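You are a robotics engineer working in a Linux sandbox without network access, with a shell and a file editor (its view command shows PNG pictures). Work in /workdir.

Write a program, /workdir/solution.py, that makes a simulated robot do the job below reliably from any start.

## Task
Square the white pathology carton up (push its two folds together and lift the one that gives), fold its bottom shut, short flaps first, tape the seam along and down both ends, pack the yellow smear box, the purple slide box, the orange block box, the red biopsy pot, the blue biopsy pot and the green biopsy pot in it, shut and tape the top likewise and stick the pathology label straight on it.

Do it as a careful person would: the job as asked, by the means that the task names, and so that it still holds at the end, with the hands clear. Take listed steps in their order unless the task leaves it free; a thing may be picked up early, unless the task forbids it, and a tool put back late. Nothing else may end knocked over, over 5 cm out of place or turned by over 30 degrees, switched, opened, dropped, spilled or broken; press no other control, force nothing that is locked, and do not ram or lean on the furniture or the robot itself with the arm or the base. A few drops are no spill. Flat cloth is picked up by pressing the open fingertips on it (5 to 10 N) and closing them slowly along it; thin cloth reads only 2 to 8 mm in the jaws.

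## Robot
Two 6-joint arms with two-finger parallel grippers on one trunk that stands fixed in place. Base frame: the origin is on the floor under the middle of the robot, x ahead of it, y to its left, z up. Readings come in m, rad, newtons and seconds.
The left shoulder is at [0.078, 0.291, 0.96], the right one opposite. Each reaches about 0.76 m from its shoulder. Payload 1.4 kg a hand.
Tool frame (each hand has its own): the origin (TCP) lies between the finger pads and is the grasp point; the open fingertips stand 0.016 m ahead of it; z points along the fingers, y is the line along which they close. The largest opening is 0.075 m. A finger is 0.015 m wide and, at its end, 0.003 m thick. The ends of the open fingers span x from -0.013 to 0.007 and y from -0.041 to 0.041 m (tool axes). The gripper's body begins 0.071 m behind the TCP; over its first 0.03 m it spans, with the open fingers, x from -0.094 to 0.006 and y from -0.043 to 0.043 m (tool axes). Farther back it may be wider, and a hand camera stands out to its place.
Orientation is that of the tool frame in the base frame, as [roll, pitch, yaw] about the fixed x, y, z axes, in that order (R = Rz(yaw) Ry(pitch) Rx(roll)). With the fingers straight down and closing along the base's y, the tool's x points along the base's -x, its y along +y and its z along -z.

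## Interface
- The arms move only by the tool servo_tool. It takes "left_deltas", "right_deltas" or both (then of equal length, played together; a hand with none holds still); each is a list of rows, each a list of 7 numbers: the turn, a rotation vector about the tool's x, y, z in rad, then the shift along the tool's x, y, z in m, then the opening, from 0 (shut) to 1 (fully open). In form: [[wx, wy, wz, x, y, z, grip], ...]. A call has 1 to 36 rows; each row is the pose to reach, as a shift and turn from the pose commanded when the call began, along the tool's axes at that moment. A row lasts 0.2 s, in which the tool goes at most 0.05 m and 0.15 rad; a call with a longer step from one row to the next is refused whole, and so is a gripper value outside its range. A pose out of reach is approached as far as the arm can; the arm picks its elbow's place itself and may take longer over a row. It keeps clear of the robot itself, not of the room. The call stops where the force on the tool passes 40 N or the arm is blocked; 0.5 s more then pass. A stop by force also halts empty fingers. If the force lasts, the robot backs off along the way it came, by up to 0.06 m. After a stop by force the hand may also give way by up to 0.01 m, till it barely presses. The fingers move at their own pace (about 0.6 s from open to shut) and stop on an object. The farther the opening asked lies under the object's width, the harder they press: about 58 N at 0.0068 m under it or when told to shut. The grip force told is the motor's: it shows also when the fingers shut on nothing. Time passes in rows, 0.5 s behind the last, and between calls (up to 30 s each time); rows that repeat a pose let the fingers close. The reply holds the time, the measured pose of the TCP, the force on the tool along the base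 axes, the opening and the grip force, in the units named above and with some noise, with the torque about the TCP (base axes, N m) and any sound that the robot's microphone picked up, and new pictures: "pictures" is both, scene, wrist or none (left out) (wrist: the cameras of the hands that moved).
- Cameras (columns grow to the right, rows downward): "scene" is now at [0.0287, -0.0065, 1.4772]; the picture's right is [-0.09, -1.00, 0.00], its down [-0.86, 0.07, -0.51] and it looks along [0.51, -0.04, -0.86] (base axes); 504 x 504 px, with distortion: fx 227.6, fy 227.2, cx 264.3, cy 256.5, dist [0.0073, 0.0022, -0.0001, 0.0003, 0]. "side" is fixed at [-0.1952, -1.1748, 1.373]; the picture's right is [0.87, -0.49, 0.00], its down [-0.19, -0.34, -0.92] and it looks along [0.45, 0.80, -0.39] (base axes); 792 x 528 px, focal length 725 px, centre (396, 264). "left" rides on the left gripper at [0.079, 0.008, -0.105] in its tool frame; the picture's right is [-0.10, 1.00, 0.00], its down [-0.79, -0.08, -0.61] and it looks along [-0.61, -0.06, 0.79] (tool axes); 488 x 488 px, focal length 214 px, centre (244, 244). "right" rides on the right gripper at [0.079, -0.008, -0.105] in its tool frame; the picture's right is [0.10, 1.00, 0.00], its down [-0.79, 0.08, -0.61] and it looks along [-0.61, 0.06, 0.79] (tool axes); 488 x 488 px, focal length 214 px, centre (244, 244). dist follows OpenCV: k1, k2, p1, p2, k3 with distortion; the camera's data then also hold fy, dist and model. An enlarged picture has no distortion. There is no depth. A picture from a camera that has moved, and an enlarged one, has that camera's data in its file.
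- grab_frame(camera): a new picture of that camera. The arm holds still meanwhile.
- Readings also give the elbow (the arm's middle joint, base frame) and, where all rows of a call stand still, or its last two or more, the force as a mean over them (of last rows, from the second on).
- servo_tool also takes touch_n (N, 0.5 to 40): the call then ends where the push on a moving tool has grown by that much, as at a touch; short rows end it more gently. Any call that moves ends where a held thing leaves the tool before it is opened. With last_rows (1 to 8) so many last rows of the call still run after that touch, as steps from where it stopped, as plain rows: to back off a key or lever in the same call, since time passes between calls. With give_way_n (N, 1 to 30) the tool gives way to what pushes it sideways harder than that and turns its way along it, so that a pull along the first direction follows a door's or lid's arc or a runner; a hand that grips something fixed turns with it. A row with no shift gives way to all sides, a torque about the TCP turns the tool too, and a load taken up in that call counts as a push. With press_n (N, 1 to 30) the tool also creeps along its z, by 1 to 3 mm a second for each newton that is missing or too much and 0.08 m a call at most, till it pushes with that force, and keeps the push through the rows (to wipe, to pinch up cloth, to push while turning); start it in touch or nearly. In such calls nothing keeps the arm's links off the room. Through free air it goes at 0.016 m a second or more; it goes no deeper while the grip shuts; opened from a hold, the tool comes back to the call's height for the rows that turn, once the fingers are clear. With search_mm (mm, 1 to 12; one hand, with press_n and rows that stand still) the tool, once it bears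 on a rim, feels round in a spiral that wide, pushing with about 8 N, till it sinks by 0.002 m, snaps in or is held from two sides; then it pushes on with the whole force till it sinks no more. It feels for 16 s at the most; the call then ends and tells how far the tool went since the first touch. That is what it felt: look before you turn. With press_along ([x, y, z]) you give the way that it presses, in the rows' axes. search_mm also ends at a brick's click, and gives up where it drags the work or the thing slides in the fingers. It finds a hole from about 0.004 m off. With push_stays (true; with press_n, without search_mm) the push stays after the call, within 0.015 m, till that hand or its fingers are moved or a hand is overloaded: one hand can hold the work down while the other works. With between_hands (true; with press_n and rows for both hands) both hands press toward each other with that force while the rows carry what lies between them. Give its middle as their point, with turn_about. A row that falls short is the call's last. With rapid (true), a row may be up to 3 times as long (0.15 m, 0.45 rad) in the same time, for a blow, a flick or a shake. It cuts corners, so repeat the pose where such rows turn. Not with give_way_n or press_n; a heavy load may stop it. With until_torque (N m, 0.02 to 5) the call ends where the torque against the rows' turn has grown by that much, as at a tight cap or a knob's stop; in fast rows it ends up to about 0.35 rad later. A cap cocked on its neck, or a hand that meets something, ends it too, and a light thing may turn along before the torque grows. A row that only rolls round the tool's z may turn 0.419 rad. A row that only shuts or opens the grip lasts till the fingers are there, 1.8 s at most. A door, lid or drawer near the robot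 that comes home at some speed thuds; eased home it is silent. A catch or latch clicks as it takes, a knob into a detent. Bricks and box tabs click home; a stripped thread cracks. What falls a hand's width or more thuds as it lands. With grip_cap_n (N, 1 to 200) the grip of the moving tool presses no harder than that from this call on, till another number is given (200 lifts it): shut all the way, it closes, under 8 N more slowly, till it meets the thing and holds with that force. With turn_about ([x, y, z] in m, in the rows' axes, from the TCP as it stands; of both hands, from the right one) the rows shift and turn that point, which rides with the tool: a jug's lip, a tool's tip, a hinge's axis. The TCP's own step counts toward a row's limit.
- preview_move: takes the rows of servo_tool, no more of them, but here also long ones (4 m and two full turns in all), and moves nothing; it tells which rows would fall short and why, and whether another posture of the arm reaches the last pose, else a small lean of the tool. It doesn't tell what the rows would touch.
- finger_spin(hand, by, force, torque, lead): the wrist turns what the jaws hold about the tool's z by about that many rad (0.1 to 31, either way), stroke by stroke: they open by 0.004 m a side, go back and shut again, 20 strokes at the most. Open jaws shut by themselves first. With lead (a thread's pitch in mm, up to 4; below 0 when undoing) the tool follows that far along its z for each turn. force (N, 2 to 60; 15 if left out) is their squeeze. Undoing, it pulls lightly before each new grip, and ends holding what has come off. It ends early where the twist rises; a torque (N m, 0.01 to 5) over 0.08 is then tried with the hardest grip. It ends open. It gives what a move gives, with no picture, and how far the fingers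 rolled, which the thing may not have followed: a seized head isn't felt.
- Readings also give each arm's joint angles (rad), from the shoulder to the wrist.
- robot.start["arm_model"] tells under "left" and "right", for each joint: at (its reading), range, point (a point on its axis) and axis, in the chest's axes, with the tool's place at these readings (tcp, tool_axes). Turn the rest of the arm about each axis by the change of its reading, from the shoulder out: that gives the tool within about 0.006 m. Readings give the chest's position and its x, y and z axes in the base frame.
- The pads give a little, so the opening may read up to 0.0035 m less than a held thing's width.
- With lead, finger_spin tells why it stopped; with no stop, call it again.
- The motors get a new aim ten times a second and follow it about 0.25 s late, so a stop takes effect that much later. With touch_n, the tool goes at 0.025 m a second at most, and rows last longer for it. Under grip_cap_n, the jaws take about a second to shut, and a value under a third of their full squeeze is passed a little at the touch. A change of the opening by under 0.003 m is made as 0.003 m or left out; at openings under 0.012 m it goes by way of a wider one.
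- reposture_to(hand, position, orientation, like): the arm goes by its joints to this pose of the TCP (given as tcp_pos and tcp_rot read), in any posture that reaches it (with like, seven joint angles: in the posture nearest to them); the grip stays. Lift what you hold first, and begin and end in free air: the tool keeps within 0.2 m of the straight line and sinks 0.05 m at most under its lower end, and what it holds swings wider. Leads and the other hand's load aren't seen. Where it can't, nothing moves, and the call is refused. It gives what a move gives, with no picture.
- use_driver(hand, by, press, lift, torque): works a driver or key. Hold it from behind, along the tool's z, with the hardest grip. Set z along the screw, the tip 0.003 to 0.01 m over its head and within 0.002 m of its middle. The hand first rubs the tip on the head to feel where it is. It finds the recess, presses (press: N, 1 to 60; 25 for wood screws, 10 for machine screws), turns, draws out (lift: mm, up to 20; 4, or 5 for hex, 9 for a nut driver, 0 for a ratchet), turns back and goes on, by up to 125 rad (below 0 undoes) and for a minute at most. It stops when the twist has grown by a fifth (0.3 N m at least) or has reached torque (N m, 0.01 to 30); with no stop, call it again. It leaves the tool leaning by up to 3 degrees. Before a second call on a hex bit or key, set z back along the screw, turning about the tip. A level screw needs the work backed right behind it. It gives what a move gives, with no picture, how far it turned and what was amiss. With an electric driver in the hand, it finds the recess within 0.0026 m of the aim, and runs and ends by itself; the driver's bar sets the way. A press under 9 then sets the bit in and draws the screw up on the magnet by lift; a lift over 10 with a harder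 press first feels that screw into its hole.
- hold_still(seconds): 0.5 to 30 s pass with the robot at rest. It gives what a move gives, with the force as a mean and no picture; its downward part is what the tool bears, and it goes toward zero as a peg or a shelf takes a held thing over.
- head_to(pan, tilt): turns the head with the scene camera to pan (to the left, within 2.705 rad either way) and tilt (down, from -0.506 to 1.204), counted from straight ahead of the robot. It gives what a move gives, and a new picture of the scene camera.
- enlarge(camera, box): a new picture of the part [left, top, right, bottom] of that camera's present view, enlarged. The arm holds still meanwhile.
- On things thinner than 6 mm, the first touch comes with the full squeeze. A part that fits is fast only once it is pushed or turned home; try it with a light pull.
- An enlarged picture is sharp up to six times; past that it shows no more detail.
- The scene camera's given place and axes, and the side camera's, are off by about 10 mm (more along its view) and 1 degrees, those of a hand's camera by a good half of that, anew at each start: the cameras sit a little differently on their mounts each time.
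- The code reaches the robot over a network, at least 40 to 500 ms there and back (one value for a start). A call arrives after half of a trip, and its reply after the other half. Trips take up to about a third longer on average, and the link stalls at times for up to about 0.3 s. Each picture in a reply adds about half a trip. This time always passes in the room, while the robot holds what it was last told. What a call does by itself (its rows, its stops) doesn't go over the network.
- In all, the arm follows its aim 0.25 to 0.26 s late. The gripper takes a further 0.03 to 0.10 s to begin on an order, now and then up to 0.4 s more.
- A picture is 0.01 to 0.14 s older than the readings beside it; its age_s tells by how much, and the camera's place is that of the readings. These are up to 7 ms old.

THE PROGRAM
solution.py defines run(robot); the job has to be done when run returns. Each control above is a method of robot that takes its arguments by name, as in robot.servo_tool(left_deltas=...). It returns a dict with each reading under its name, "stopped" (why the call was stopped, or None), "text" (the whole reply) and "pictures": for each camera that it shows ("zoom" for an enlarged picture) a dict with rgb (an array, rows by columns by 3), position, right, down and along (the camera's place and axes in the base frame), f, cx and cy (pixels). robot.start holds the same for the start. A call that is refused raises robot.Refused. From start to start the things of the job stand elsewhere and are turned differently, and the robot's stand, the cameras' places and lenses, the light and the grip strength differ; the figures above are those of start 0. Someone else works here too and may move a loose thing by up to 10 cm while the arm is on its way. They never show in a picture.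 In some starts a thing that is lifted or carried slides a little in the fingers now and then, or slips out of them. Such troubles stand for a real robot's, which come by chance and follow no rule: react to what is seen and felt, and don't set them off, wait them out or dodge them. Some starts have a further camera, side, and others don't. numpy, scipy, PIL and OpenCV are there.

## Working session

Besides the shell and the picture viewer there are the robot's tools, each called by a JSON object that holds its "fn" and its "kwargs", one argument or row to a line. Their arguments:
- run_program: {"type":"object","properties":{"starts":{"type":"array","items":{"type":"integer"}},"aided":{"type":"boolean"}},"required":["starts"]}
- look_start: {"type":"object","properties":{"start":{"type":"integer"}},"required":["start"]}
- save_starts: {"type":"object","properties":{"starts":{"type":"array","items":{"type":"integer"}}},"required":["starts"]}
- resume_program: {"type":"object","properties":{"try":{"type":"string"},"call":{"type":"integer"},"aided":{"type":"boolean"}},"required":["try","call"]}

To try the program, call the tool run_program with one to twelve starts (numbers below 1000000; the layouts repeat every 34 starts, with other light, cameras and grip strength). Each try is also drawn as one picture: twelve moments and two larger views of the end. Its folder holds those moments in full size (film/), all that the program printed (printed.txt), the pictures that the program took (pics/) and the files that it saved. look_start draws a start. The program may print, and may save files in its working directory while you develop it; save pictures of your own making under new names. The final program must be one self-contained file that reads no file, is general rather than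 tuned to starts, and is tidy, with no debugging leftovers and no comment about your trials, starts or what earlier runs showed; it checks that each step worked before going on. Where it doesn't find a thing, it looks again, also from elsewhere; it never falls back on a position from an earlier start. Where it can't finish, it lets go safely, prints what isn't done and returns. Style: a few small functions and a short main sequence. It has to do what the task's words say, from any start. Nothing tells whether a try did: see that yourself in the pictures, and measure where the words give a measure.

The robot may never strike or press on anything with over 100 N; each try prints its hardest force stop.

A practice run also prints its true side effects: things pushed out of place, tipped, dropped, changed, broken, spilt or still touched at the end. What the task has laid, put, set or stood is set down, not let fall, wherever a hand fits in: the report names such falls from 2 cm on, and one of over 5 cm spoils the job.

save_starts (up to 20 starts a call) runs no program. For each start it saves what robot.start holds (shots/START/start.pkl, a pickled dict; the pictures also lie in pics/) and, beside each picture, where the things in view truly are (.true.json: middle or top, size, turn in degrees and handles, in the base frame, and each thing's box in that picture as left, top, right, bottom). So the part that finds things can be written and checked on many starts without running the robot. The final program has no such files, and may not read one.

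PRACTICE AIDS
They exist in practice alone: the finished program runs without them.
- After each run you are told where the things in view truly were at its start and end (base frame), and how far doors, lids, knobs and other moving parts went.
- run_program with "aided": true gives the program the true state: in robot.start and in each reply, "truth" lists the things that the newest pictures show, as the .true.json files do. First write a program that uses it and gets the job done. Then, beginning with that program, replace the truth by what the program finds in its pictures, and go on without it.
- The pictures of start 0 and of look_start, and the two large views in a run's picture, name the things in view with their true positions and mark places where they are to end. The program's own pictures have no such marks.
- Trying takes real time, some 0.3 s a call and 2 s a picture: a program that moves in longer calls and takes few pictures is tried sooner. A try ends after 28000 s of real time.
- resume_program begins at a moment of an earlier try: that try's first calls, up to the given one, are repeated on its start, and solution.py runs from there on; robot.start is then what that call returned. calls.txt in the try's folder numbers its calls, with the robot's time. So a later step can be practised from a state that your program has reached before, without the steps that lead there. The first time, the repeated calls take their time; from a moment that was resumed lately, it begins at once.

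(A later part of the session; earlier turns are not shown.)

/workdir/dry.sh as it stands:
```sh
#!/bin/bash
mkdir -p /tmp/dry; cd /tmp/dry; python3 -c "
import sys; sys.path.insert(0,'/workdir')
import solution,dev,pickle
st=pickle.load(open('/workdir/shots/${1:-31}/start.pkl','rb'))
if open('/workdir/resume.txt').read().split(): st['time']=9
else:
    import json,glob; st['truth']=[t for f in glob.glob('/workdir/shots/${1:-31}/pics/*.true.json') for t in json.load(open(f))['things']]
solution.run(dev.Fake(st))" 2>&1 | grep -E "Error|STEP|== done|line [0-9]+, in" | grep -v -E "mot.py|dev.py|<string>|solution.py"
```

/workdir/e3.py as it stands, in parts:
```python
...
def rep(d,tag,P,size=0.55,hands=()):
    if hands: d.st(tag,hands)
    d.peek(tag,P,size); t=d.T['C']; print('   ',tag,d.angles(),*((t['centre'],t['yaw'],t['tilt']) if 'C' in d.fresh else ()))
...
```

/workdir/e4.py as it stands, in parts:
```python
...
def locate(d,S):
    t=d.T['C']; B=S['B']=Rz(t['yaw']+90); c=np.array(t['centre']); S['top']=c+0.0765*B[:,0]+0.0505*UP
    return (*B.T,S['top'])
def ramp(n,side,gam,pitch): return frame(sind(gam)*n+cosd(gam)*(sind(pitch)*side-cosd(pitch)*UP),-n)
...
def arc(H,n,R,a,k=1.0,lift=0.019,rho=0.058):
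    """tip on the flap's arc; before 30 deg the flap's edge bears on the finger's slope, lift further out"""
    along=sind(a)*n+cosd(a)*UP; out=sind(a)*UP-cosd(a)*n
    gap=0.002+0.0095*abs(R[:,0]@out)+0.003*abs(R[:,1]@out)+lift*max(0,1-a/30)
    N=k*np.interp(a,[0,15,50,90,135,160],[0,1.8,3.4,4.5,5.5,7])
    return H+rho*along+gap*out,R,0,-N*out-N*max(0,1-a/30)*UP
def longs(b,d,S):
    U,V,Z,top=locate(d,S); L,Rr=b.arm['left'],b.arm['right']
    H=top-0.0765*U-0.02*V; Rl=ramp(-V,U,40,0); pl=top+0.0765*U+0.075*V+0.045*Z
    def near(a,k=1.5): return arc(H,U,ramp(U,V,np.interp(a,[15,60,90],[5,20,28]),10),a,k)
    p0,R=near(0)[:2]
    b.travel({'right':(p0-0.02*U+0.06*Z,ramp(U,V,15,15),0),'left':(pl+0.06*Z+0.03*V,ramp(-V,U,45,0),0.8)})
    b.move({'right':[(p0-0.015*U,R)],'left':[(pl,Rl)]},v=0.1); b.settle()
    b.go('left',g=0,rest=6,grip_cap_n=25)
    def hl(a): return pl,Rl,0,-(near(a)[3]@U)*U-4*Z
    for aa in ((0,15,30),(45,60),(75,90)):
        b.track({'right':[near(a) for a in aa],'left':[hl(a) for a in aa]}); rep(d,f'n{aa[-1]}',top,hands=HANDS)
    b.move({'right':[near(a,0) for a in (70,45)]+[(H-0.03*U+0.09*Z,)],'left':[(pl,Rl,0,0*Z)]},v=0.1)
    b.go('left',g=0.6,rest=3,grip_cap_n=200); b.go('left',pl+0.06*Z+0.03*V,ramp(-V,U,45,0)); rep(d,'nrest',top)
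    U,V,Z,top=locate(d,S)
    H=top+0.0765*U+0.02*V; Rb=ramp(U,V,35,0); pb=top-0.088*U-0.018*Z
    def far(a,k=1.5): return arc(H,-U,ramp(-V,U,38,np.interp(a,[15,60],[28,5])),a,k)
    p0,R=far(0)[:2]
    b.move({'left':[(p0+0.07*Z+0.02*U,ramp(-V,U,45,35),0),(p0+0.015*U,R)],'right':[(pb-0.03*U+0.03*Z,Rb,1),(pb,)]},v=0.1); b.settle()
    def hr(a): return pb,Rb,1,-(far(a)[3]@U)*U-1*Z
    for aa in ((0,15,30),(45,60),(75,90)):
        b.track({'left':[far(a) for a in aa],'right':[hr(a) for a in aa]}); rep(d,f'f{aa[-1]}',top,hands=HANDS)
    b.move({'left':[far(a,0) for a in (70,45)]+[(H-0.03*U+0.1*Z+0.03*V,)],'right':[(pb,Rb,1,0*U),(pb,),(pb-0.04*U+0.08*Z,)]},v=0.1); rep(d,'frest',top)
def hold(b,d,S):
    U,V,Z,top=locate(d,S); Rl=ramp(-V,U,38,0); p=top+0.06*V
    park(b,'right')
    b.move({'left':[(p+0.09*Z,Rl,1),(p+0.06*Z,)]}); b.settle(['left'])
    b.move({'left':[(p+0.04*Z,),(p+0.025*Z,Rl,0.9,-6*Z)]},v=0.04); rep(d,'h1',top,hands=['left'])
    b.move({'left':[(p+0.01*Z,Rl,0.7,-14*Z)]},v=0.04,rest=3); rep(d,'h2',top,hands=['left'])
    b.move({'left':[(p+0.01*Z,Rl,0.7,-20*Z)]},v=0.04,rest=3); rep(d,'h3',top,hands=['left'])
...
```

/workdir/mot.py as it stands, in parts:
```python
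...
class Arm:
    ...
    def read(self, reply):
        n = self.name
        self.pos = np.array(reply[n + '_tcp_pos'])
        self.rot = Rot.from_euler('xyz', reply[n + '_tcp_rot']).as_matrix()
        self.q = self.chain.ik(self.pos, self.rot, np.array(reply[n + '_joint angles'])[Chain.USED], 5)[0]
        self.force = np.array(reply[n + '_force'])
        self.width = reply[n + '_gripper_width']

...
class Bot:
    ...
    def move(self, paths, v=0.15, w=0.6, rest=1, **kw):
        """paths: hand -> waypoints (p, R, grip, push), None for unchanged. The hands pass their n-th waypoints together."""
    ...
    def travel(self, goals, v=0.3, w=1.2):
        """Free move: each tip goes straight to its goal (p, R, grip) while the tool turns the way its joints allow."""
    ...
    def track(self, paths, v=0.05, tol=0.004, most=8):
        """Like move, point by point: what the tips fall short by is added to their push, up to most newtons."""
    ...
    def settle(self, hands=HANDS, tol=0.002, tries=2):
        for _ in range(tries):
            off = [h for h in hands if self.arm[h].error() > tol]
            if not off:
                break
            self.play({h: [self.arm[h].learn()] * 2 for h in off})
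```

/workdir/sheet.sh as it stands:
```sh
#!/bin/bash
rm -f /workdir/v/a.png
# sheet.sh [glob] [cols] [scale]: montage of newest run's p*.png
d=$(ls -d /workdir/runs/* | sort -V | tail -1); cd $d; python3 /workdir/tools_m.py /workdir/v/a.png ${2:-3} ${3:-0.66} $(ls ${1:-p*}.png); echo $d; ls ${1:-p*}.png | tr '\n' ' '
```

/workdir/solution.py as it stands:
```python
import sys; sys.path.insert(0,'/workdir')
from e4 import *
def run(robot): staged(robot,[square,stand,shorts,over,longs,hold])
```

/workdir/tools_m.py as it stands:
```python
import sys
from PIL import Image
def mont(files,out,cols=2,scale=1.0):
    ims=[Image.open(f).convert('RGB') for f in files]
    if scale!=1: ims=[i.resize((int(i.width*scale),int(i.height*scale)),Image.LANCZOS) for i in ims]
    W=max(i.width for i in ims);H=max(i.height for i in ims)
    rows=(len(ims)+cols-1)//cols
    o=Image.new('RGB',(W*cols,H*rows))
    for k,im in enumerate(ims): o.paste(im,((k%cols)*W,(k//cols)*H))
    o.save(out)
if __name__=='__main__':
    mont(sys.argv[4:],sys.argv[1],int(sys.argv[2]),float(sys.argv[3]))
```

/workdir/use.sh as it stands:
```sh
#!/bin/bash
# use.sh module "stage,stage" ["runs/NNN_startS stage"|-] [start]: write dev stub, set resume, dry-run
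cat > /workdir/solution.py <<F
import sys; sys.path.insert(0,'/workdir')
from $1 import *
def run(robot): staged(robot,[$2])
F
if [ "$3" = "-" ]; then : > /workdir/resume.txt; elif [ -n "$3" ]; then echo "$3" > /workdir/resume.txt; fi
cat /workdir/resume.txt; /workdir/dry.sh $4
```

View /workdir/v/a.png

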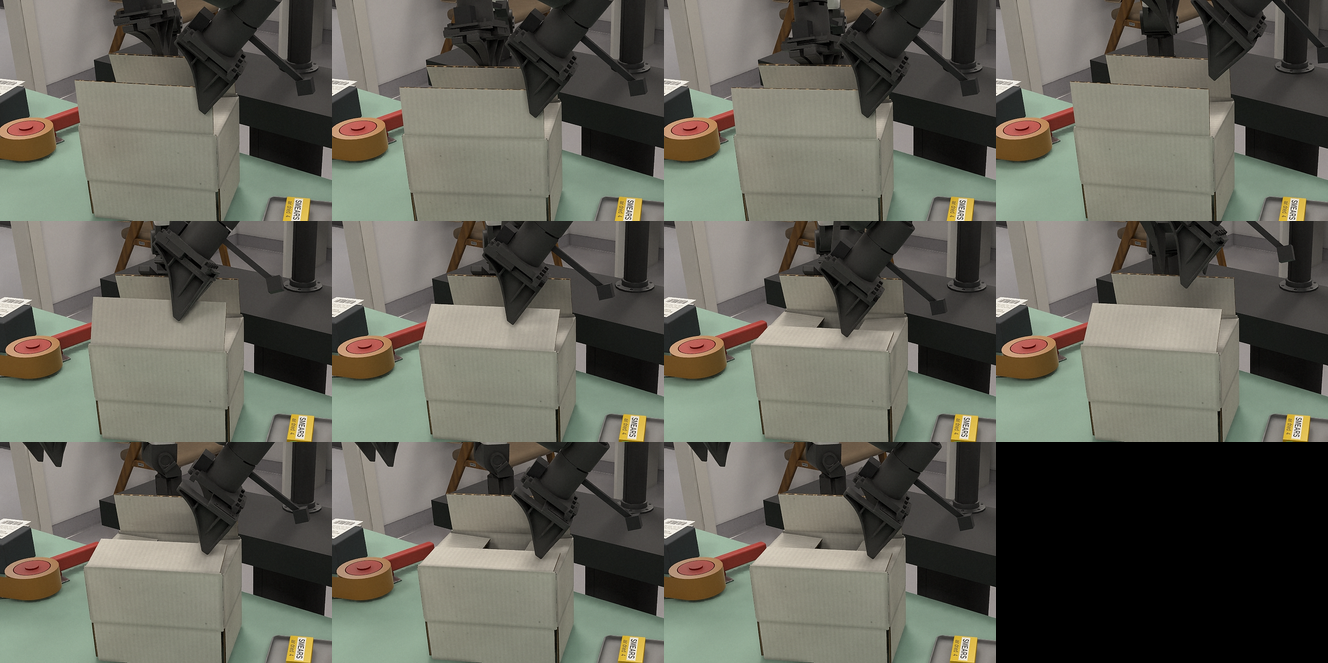

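```bash
cd /workdir
python3 - <<'E'
s=open('e4.py').read()
i=s.index('def longs'); j=s.index('def hold')
s=s[:i]+'''def longs(b,d,S):
    U,V,Z,top=locate(d,S)
    H=top+0.0765*U+0.02*V; Rb=ramp(U,V,42,0); pb=top-0.088*U-0.018*Z
    def far(a,k=1.5): return arc(H,-U,ramp(-V,U,38,np.interp(a,[15,60],[28,5])),a,k)
    p0,R=far(0)[:2]
    b.travel({'left':(p0+0.07*Z+0.02*U,ramp(-V,U,45,35),0),'right':(pb-0.04*U+0.13*Z,ramp(U,V,30,0),1)})
    b.move({'left':[(p0+0.015*U,R)],'right':[(pb-0.03*U+0.02*Z,Rb,1),(pb,)]},v=0.1); b.settle()
    def hr(a): return pb,Rb,1,-(far(a)[3]@U)*U-1*Z
    aa=(0,15,30,45,60,75,90); b.track({'left':[far(a) for a in aa],'right':[hr(a) for a in aa]}); rep(d,f'f{aa[-1]}',top,hands=HANDS)
    b.move({'left':[far(a,0) for a in (70,45)]+[(H+0.07*Z,)],'right':[(pb,Rb,1,0*U),(pb,),(pb-0.03*U+0.08*Z,)]},v=0.1); rep(d,'frest',top)
    U,V,Z,top=locate(d,S)
    H=top-0.0765*U-0.01*V; Rb=ramp(-V,U,38,10); pb=top+0.088*U+0.01*V-0.018*Z
    def near(a,k=1.5):
        p,R,g,f=arc(H,U,ramp(U,V,np.interp(a,[15,60],[10,33]),0),a,k); return p,R,1,f
    p0,R=near(0)[:2]
    b.move({'right':[(p0-0.025*U+0.01*Z,R,1),(p0-0.015*U,R)],'left':[(pb+0.02*U+0.04*Z,Rb),(pb,)]},v=0.1); b.settle()
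    def hl(a): return pb,Rb,0,-(near(a)[3]@U)*U-1*Z
    for aa in ((0,15,30),(45,60,75,90)):
        b.track({'right':[near(a) for a in aa],'left':[hl(a) for a in aa]}); rep(d,f'n{aa[-1]}',top,hands=HANDS)
    b.move({'right':[near(a,0) for a in (70,45)]+[(H-0.03*U+0.09*Z,)],'left':[(pb,Rb,0,0*Z),(pb+0.01*U+0.04*Z,),(pb+0.1*Z,ramp(-V,U,48,15))]},v=0.1); rep(d,'nrest',top)
'''+s[j:]
open('e4.py','w').write(s)
E
./use.sh e4 square,stand,shorts,over,longs,hold "runs/050_start31 over"
```

```text
runs/050_start31 over
== done longs call 112 t 190.1
== done hold call 120 t 190.1
```

{"fn": "resume_program", "kwargs": {
  "try": "runs/050_start31",
  "call": 88,
  "aided": true
}}

```text
start 31: the program ran to its end; ended at 270 s after 60 calls; force stops 0; side effects: lab carton back bottom is still touched; lab carton front bottom is still touched; picture: runs/053_start31/film.png
truly, at the start (base frame, m): white pathology carton middle [0.418, -0.034, 0.742], turned -77.0 degrees; yellow smear box middle [0.347, 0.215, 0.755], turned 24.0 degrees; white pathology carton inside top [0.375, -0.044, 0.818], turned -77.0 degrees; purple slide box middle [0.283, 0.373, 0.759], turned 25.0 degrees; orange block box middle [0.315, 0.294, 0.761], turned 18.0 degrees; red biopsy pot middle [0.371, 0.408, 0.765], turned 22.0 degrees; blue biopsy pot middle [0.403, 0.33, 0.765], turned 22.0 degrees; green biopsy pot middle [0.435, 0.251, 0.765], turned 22.0 degrees; pathology label middle [0.34, -0.571, 0.815], turned -72.0 degrees; specimen tray middle [0.352, 0.309, 0.746], turned 22.0 degrees; white pathology carton left bottom flap middle [0.328, -0.019, 0.748], turned to 0.0 degrees (shut 90.0, open 0.0); white pathology carton front bottom flap middle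 [0.332, -0.054, 0.742], turned to 0.0 degrees (shut 90.0, open 0.0); white pathology carton left wall middle [0.41, 0.0, 0.748], turned to 2.0 degrees (shut 90.0, open 0.0); white pathology carton back bottom flap middle [0.366, -0.2, 0.751], turned to 0.0 degrees (shut 90.0, open 0.0); white pathology carton back wall middle [0.453, -0.18, 0.751], turned to 178.0 degrees (shut 90.0, open 0.0); white pathology carton left top flap middle [0.493, 0.02, 0.748], turned to 0.0 degrees (shut 90.0, open 0.0)
truly, at the end (base frame, m): white pathology carton middle [0.368, -0.036, 0.866], turned -66.0 degrees; yellow smear box middle [0.347, 0.215, 0.755], turned 24.0 degrees; white pathology carton inside top [0.438, -0.005, 0.911], turned -66.0 degrees; purple slide box middle [0.283, 0.373, 0.759], turned 25.0 degrees; orange block box middle [0.315, 0.294, 0.761], turned 18.0 degrees; red biopsy pot middle [0.371, 0.408, 0.765], turned 22.0 degrees; blue biopsy pot middle [0.403, 0.33, 0.765], turned 22.0 degrees; green biopsy pot middle [0.435, 0.251, 0.765], turned 22.0 degrees; pathology label middle [0.34, -0.571, 0.815], turned -72.0 degrees; white pathology carton left bottom flap middle [0.408, 0.059, 0.908], turned to 97.5 degrees (shut 90.0, open 0.0); white pathology carton left wall middle [0.395, 0.094, 0.866], turned to 87.4 degrees (shut 90.0, open 0.0); white pathology carton front bottom flap middle [0.403, -0.021, 0.919], turned to 87.7 degrees (shut 90.0, open 0.0); white pathology carton back bottom flap middle [0.476, 0.004, 0.917], turned to 90.5 degrees (shut 90.0, open 0.0); white pathology carton back wall middle [0.511, 0.02, 0.866], turned to 92.6 degrees (shut 90.0, open 0.0); white pathology carton right bottom flap middle [0.471, -0.075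, 0.91], turned to 95.2 degrees (shut 90.0, open 0.0); white pathology carton left top flap middle [0.395, 0.094, 0.781], turned to 0.0 degrees (shut 90.0, open 0.0)
truly, parts that move: white pathology carton left bottom flap turns from 90 (shut) to 0 (open) degrees: 0 at the start, 0 to 105.6 on the way, 97.5 at the end; white pathology carton front bottom flap turns from 90 (shut) to 0 (open) degrees: 0 at the start, -1.4 to 87.7 on the way, 87.7 at the end; white pathology carton left wall turns from 90 (shut) to 0 (open) degrees: 2 at the start, 2 to 90.2 on the way, 87.4 at the end; white pathology carton back bottom flap turns from 90 (shut) to 0 (open) degrees: 0 at the start, -1.1 to 90.6 on the way, 90.5 at the end; white pathology carton back wall turns from 90 (shut) to 0 (open) degrees: 178 at the start, 89.8 to 178 on the way, 92.6 at the end; white pathology carton left top flap turns from 90 (shut) to 0 (open) degrees: 0 at the start, 0 to 0 on the way, 0 at the end; white pathology carton right bottom flap turns from 90 (shut) to 0 (open) degrees: 106.1 at the start, 95.2 to 106.1 on the way, 95.2 at the end; white pathology carton right wall turns from 90 (shut) to 0 (open) degrees: 87.3 at the start, 87.3 to 90.2 on the way, 87.4 at the end
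f90 | l [424 20 926] e[9 -2 2] r[0 -2 1] F[-3 3 -3] | r [320 -36 894] e[-2 -3 -4] r[-1 1 0] F[-1 -1 2] 
    f90 bbf=91 bw=91 fbf=2 ftf=1 lbf=98 lw=89 rbf=95 [0.35, -0.038, 0.866] -70.0 90
    frest bbf=52 bw=90 fbf=2 lbf=98 lw=90 rbf=95 rw=90 [0.35, -0.037, 0.866] -70.0 90
n30 | l [503 29 898] e[2 0 0] r[0 -1 -1] F[-5 0 0] | r [371 -40 973] e[-3 -1 2] r[0 0 1] F[7 3 -3] 
    n30 bbf=52 btf=1 bw=93 fbf=21 lbf=98 lw=87 rbf=95 [0.347, -0.038, 0.87] -68.0 91
n90 | l [504 29 900] e[3 1 2] r[0 -2 -1] F[-9 -2 -3] | r [394 -30 934] e[-14 -4 10] r[-1 1 1] F[12 4 -18] 
    n90 bbf=52 btf=4 bw=93 fbf=73 lbf=98 lw=87 rbf=95 [0.357, -0.043, 0.866] -64.0 90
    nrest bbf=52 bw=93 fbf=38 lbf=98 lw=87 rbf=95 rw=87 [0.364, -0.04, 0.866] -65.0 90
== done longs call 138 t 254.3
h1 | l [408 43 942] e[0 -4 1] r[-1 1 0] F[0 0 -7] 
    h1 bbf=74 bw=92 fbf=63 lbf=98 ltf=0 lw=88 rbf=95 [0.366, -0.038, 0.866] -66.0 90
h2 | l [407 45 924] e[-1 -2 -3] r[0 2 0] F[0 0 -14] 
    h2 bbf=90 bw=93 fbf=88 lbf=98 ltf=0 lw=87 rbf=95 [0.368, -0.037, 0.866] -66.0 90
h3 | l [404 46 917] e[-4 -1 -10] r[0 3 0] F[-1 1 -18] 
    h3 bbf=90 bw=93 fbf=88 lbf=98 ltf=0 lw=87 rbf=95 [0.368, -0.036, 0.866] -66.0 90
== done hold call 148 t 269.4
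```

```bash
cd /workdir; ./sheet.sh "p*" 4 0.42
```

```text
/workdir/runs/053_start31
p00_f90.png p01_frest.png p02_n30.png p03_n90.png p04_nrest.png p05_h1.png p06_h2.png p07_h3.png 
```

View /workdir/v/a.png

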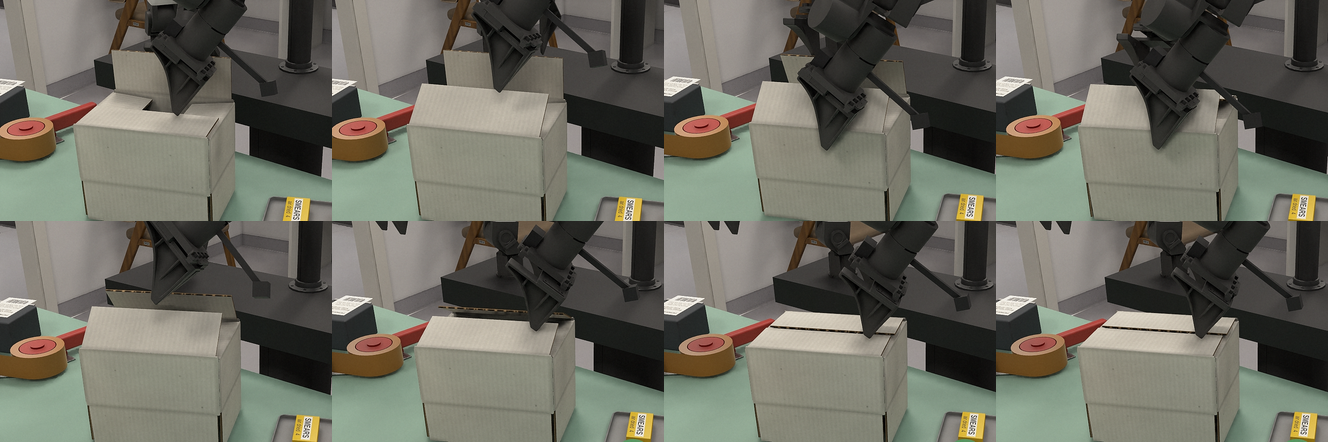

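```bash
cd /workdir
ls runs | sed -n 12,19p; cat runs/017*/solution.py; cat runs/017*/printed.txt | head -30
```

```text
012_start201
012_start65
012_start99
013_start31
014_start31
015_start31
016_start31
017_start31
import sys
sys.path.insert(0,'/workdir')
from dev import *
ROLLER=np.array([0.2345,-0.034,0]); 
def run(robot):
    b=Bot(robot); d=Dev(b); L,Rr=b.arm['left'],b.arm['right']
    b.place('right',[0.3,-0.38,0.95],DOWN); b.place('left',[0.3,0.35,0.95],DOWN)
    r=b.call('head_to',pan=-0.1,tilt=1.0); d.upd(r); d.cams['scene']=r['pictures']['scene']
    H=np.array([0.286,-0.384,0.769]); M=Rz(-8); P=H+M@[0.03,0,0]
    b.move({'right':[(P+0.05*UP,M@DOWN),(P,)]}); b.settle(['right'])
    def weigh():
        F=[]
        p=Rr.p.copy(); R=Rr.R
        for s in (1,-1):
            b.move({'right':[(p-s*np.array([0.03,0,0.03]),Ry(s*8)@R),(p,R)]},v=0.05,rest=3); F.append(np.r_[Rr.force,b.last['right_ft_torque']])
        print('weigh',np.mean(F,0),F[0]-F[1])
    b.go('right',g=0,rest=4); Rr.load=(4.0,np.array([-0.08,0.01,0]))
    b.go('right',P+0.1*UP,v=0.08); d.st('lift',['right'])
    P=np.array([0.40,-0.17,0.78]); M=Rz(90)
    b.move({'right':[(P+0.06*UP,M@DOWN),(P,)]},v=0.08); Rr.load=(0,np.zeros(3)); b.go('right',P-0.001*UP); b.go('right',g=0.8,rest=3); d.st('put',['right'])
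    b.go('right',P+0.08*UP)
    b.move({'right':[(None,DOWN),(None,Rz(-90)@DOWN)]},w=1.2)
    d.peek('put',P+[0,0.08,0],0.5,'scene'); g=d.T['red tape gun']; print(g)
    M=Rz(g['yaw']); gx=0.04; P=np.array(g['handles'][0])+M@[gx,0,0]; T=np.diag([1.,-1,-1])
    b.move({'right':[(P+0.04*UP,M@T),(P,)]}); b.settle(['right']); b.go('right',g=0,rest=4); Rr.load=(4.0,np.array([0.07,-0.01,0]))
    b.go('right',P+0.12*UP,v=0.08)
    G0=np.column_stack([[0,0,-1.],[0,-1,0],[-1,0,0]])
    def pose(c,phi):
        G=G0@Rz(-phi); return np.array(c)+G@([gx,0,0]-ROLLER),G@T
    p,R=pose([0.52,-0.2,0.82],-20)
    b.move({'right':[([0.45,-0.2,1.0],Ry(-45)@Rz(-60)@DOWN),(p,R)]}); b.settle(['right']); d.st('ready',['right'])
    pl=np.array([0.40,0.03,0.77])
    b.move({'left':[([0.38,0.1,0.9],Rx(-20)@DOWN,0),(pl,),(None,None,None,-8*UP)]})

    for phi,F,y0,y1 in [(-20,20,-0.2,-0.12),(-55,14,-0.26,-0.18),(10,14,-0.18,-0.10),(32,14,-0.12,-0.05),(0,14,-0.10,-0.18)]:
        x=0.54
        b.move({'right':[pose([x,y0,0.80],phi)]})
        b.move({'right':[pose([x,y0,0.765],phi),(None,None,None,-F*UP)]},v=0.04,rest=6); d.st(f'down {phi}',['right'])
        b.move({'right':[pose([x,y1,0.765],phi)]},v=0.03); d.st('roll',['right']); print(b.last['text'][-200:] if 'sound' in b.last['text'] else '')
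        b.move({'right':[(None,None,None,0*UP),pose([x,y1,0.80],phi)]},v=0.04)
        d.peek('lift',[0.52,-0.15,0.8],0.3)
    print(b.last['text']); print(list(b.last)); print(sorted(d.T))
lift | r [314 -388 867] e[-2 0 -2] r[0 1 0] F[2 0 5] 
put | r [400 -168 782] e[1 2 3] r[1 0 0] F[0 -1 -1] 
{'name': 'red tape gun', 'centre': [0.382, -0.106, 0.782], 'size': [0.307, 0.125, 0.058], 'yaw': 89.0, 'tilt': 2, 'foot_top_z': [0.748, 0.817], 'handles': [[0.397, -0.2, 0.786]]}
ready | r [520 -166 1013] e[0 -1 -1] r[0 0 0] F[-2 0 4] 
down -20 | r [534 -158 952] e[-6 7 -7] r[-1 1 2] F[2 -1 -17] 
roll | r [540 -102 942] e[0 -17 -17] r[-12 4 -1] F[-2 2 -15] 

down -55 | r [533 -125 868] e[-7 -4 -37] r[-10 7 1] F[-1 -1 -6] 
roll | r [524 -98 831] e[-17 -58 -74] r[-23 15 -5] F[-3 7 -1] 

down 10 | r [547 -289 933] e[7 -42 -17] r[-10 -2 -8] F[-4 7 -14] 
roll | r [548 -189 904] e[8 -22 -47] r[-1 1 -5] F[-10 3 -10] 

down 32 | r [541 -272 880] e[1 -20 -32] r[-6 1 -2] F[-4 4 -10] 
roll | r [546 -240 874] e[6 -58 -38] r[-6 1 -11] F[-12 10 -10] 

down 0 | r [542 -132 910] e[1 2 -49] r[-2 0 0] F[-1 -1 -14] 
roll | r [542 -214 915] e[2 0 -44] r[-3 2 0] F[-6 -1 -11] 

time: 117.7
left_tcp_pos: [0.3974, 0.0369, 0.7643]
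left_tcp_rot: [-2.84, -0.016, -3.136]
left_force: [-2.2, 3.0, 10.1]
left_ft_torque: [0.0, -0.1, -0.01]
left_gripper_width: 0.0
left_grip_force: 39.1
left_joint angles: [0.508, 0.848, 0.0, 1.545, 0.611, 1.302, 0.534]
left_elbow: [0.2509, 0.1941, 1.135]
right_tcp_pos: [0.5528, -0.2071, 0.9351]
right_tcp_rot: [-2.135, 1.414, -2.11]
```

```bash
cd /workdir; ls runs/017*/ v/ pics | head -60; python3 -c "
import json,glob
for f in glob.glob('shots/31/pics/*.true.json'):
    for t in json.load(open(f))['things']:
        if 'gun' in t['name'] or 'label' in t['name'] or 'tape' in t['name']: print(f[-20:],t)
"
```

```text
pics:

runs/017_start31/:
calls.txt
film
film.png
p00_put.pkl
p00_put.png
p01_lift.pkl
p01_lift.png
p02_lift.pkl
p02_lift.png
p03_lift.pkl
p03_lift.png
p04_lift.pkl
p04_lift.png
p05_lift.pkl
p05_lift.png
pics
printed.txt
solution.py

v/:
a.png
b.png
s/000_side.true.json {'name': 'pathology label', 'centre': [0.34, -0.571, 0.815], 'size': [0.076, 0.114, 0.0], 'yaw': -72.0, 'tilt': 0, 'foot_top_z': [0.814, 0.816], 'box': [114, 191, 176, 213]}
/000_scene.true.json {'name': 'pathology label', 'centre': [0.34, -0.571, 0.815], 'size': [0.076, 0.114, 0.0], 'yaw': -72.0, 'tilt': 0, 'foot_top_z': [0.814, 0.816]}
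/000_right.true.json {'name': 'pathology label', 'centre': [0.34, -0.571, 0.815], 'size': [0.076, 0.114, 0.0], 'yaw': -72.0, 'tilt': 0, 'foot_top_z': [0.814, 0.816]}
s/000_left.true.json {'name': 'pathology label', 'centre': [0.34, -0.571, 0.815], 'size': [0.076, 0.114, 0.0], 'yaw': -72.0, 'tilt': 0, 'foot_top_z': [0.814, 0.816]}
```

```bash
cd /workdir; ls; wc -l *.py
```

```text
__pycache__
cnt
dev.py
dry.sh
e1.py
e2.py
e3.py
e4.py
kin.py
mot.py
off.py
pics
rect.py
resume.txt
runs
sheet.sh
sheetn.sh
shots
solution.py
start0
tools_m.py
use.sh
v
   95 dev.py
  136 e1.py
  130 e2.py
   43 e3.py
   84 e4.py
   73 kin.py
  178 mot.py
   11 off.py
    7 rect.py
    3 solution.py
   12 tools_m.py
  772 total
```

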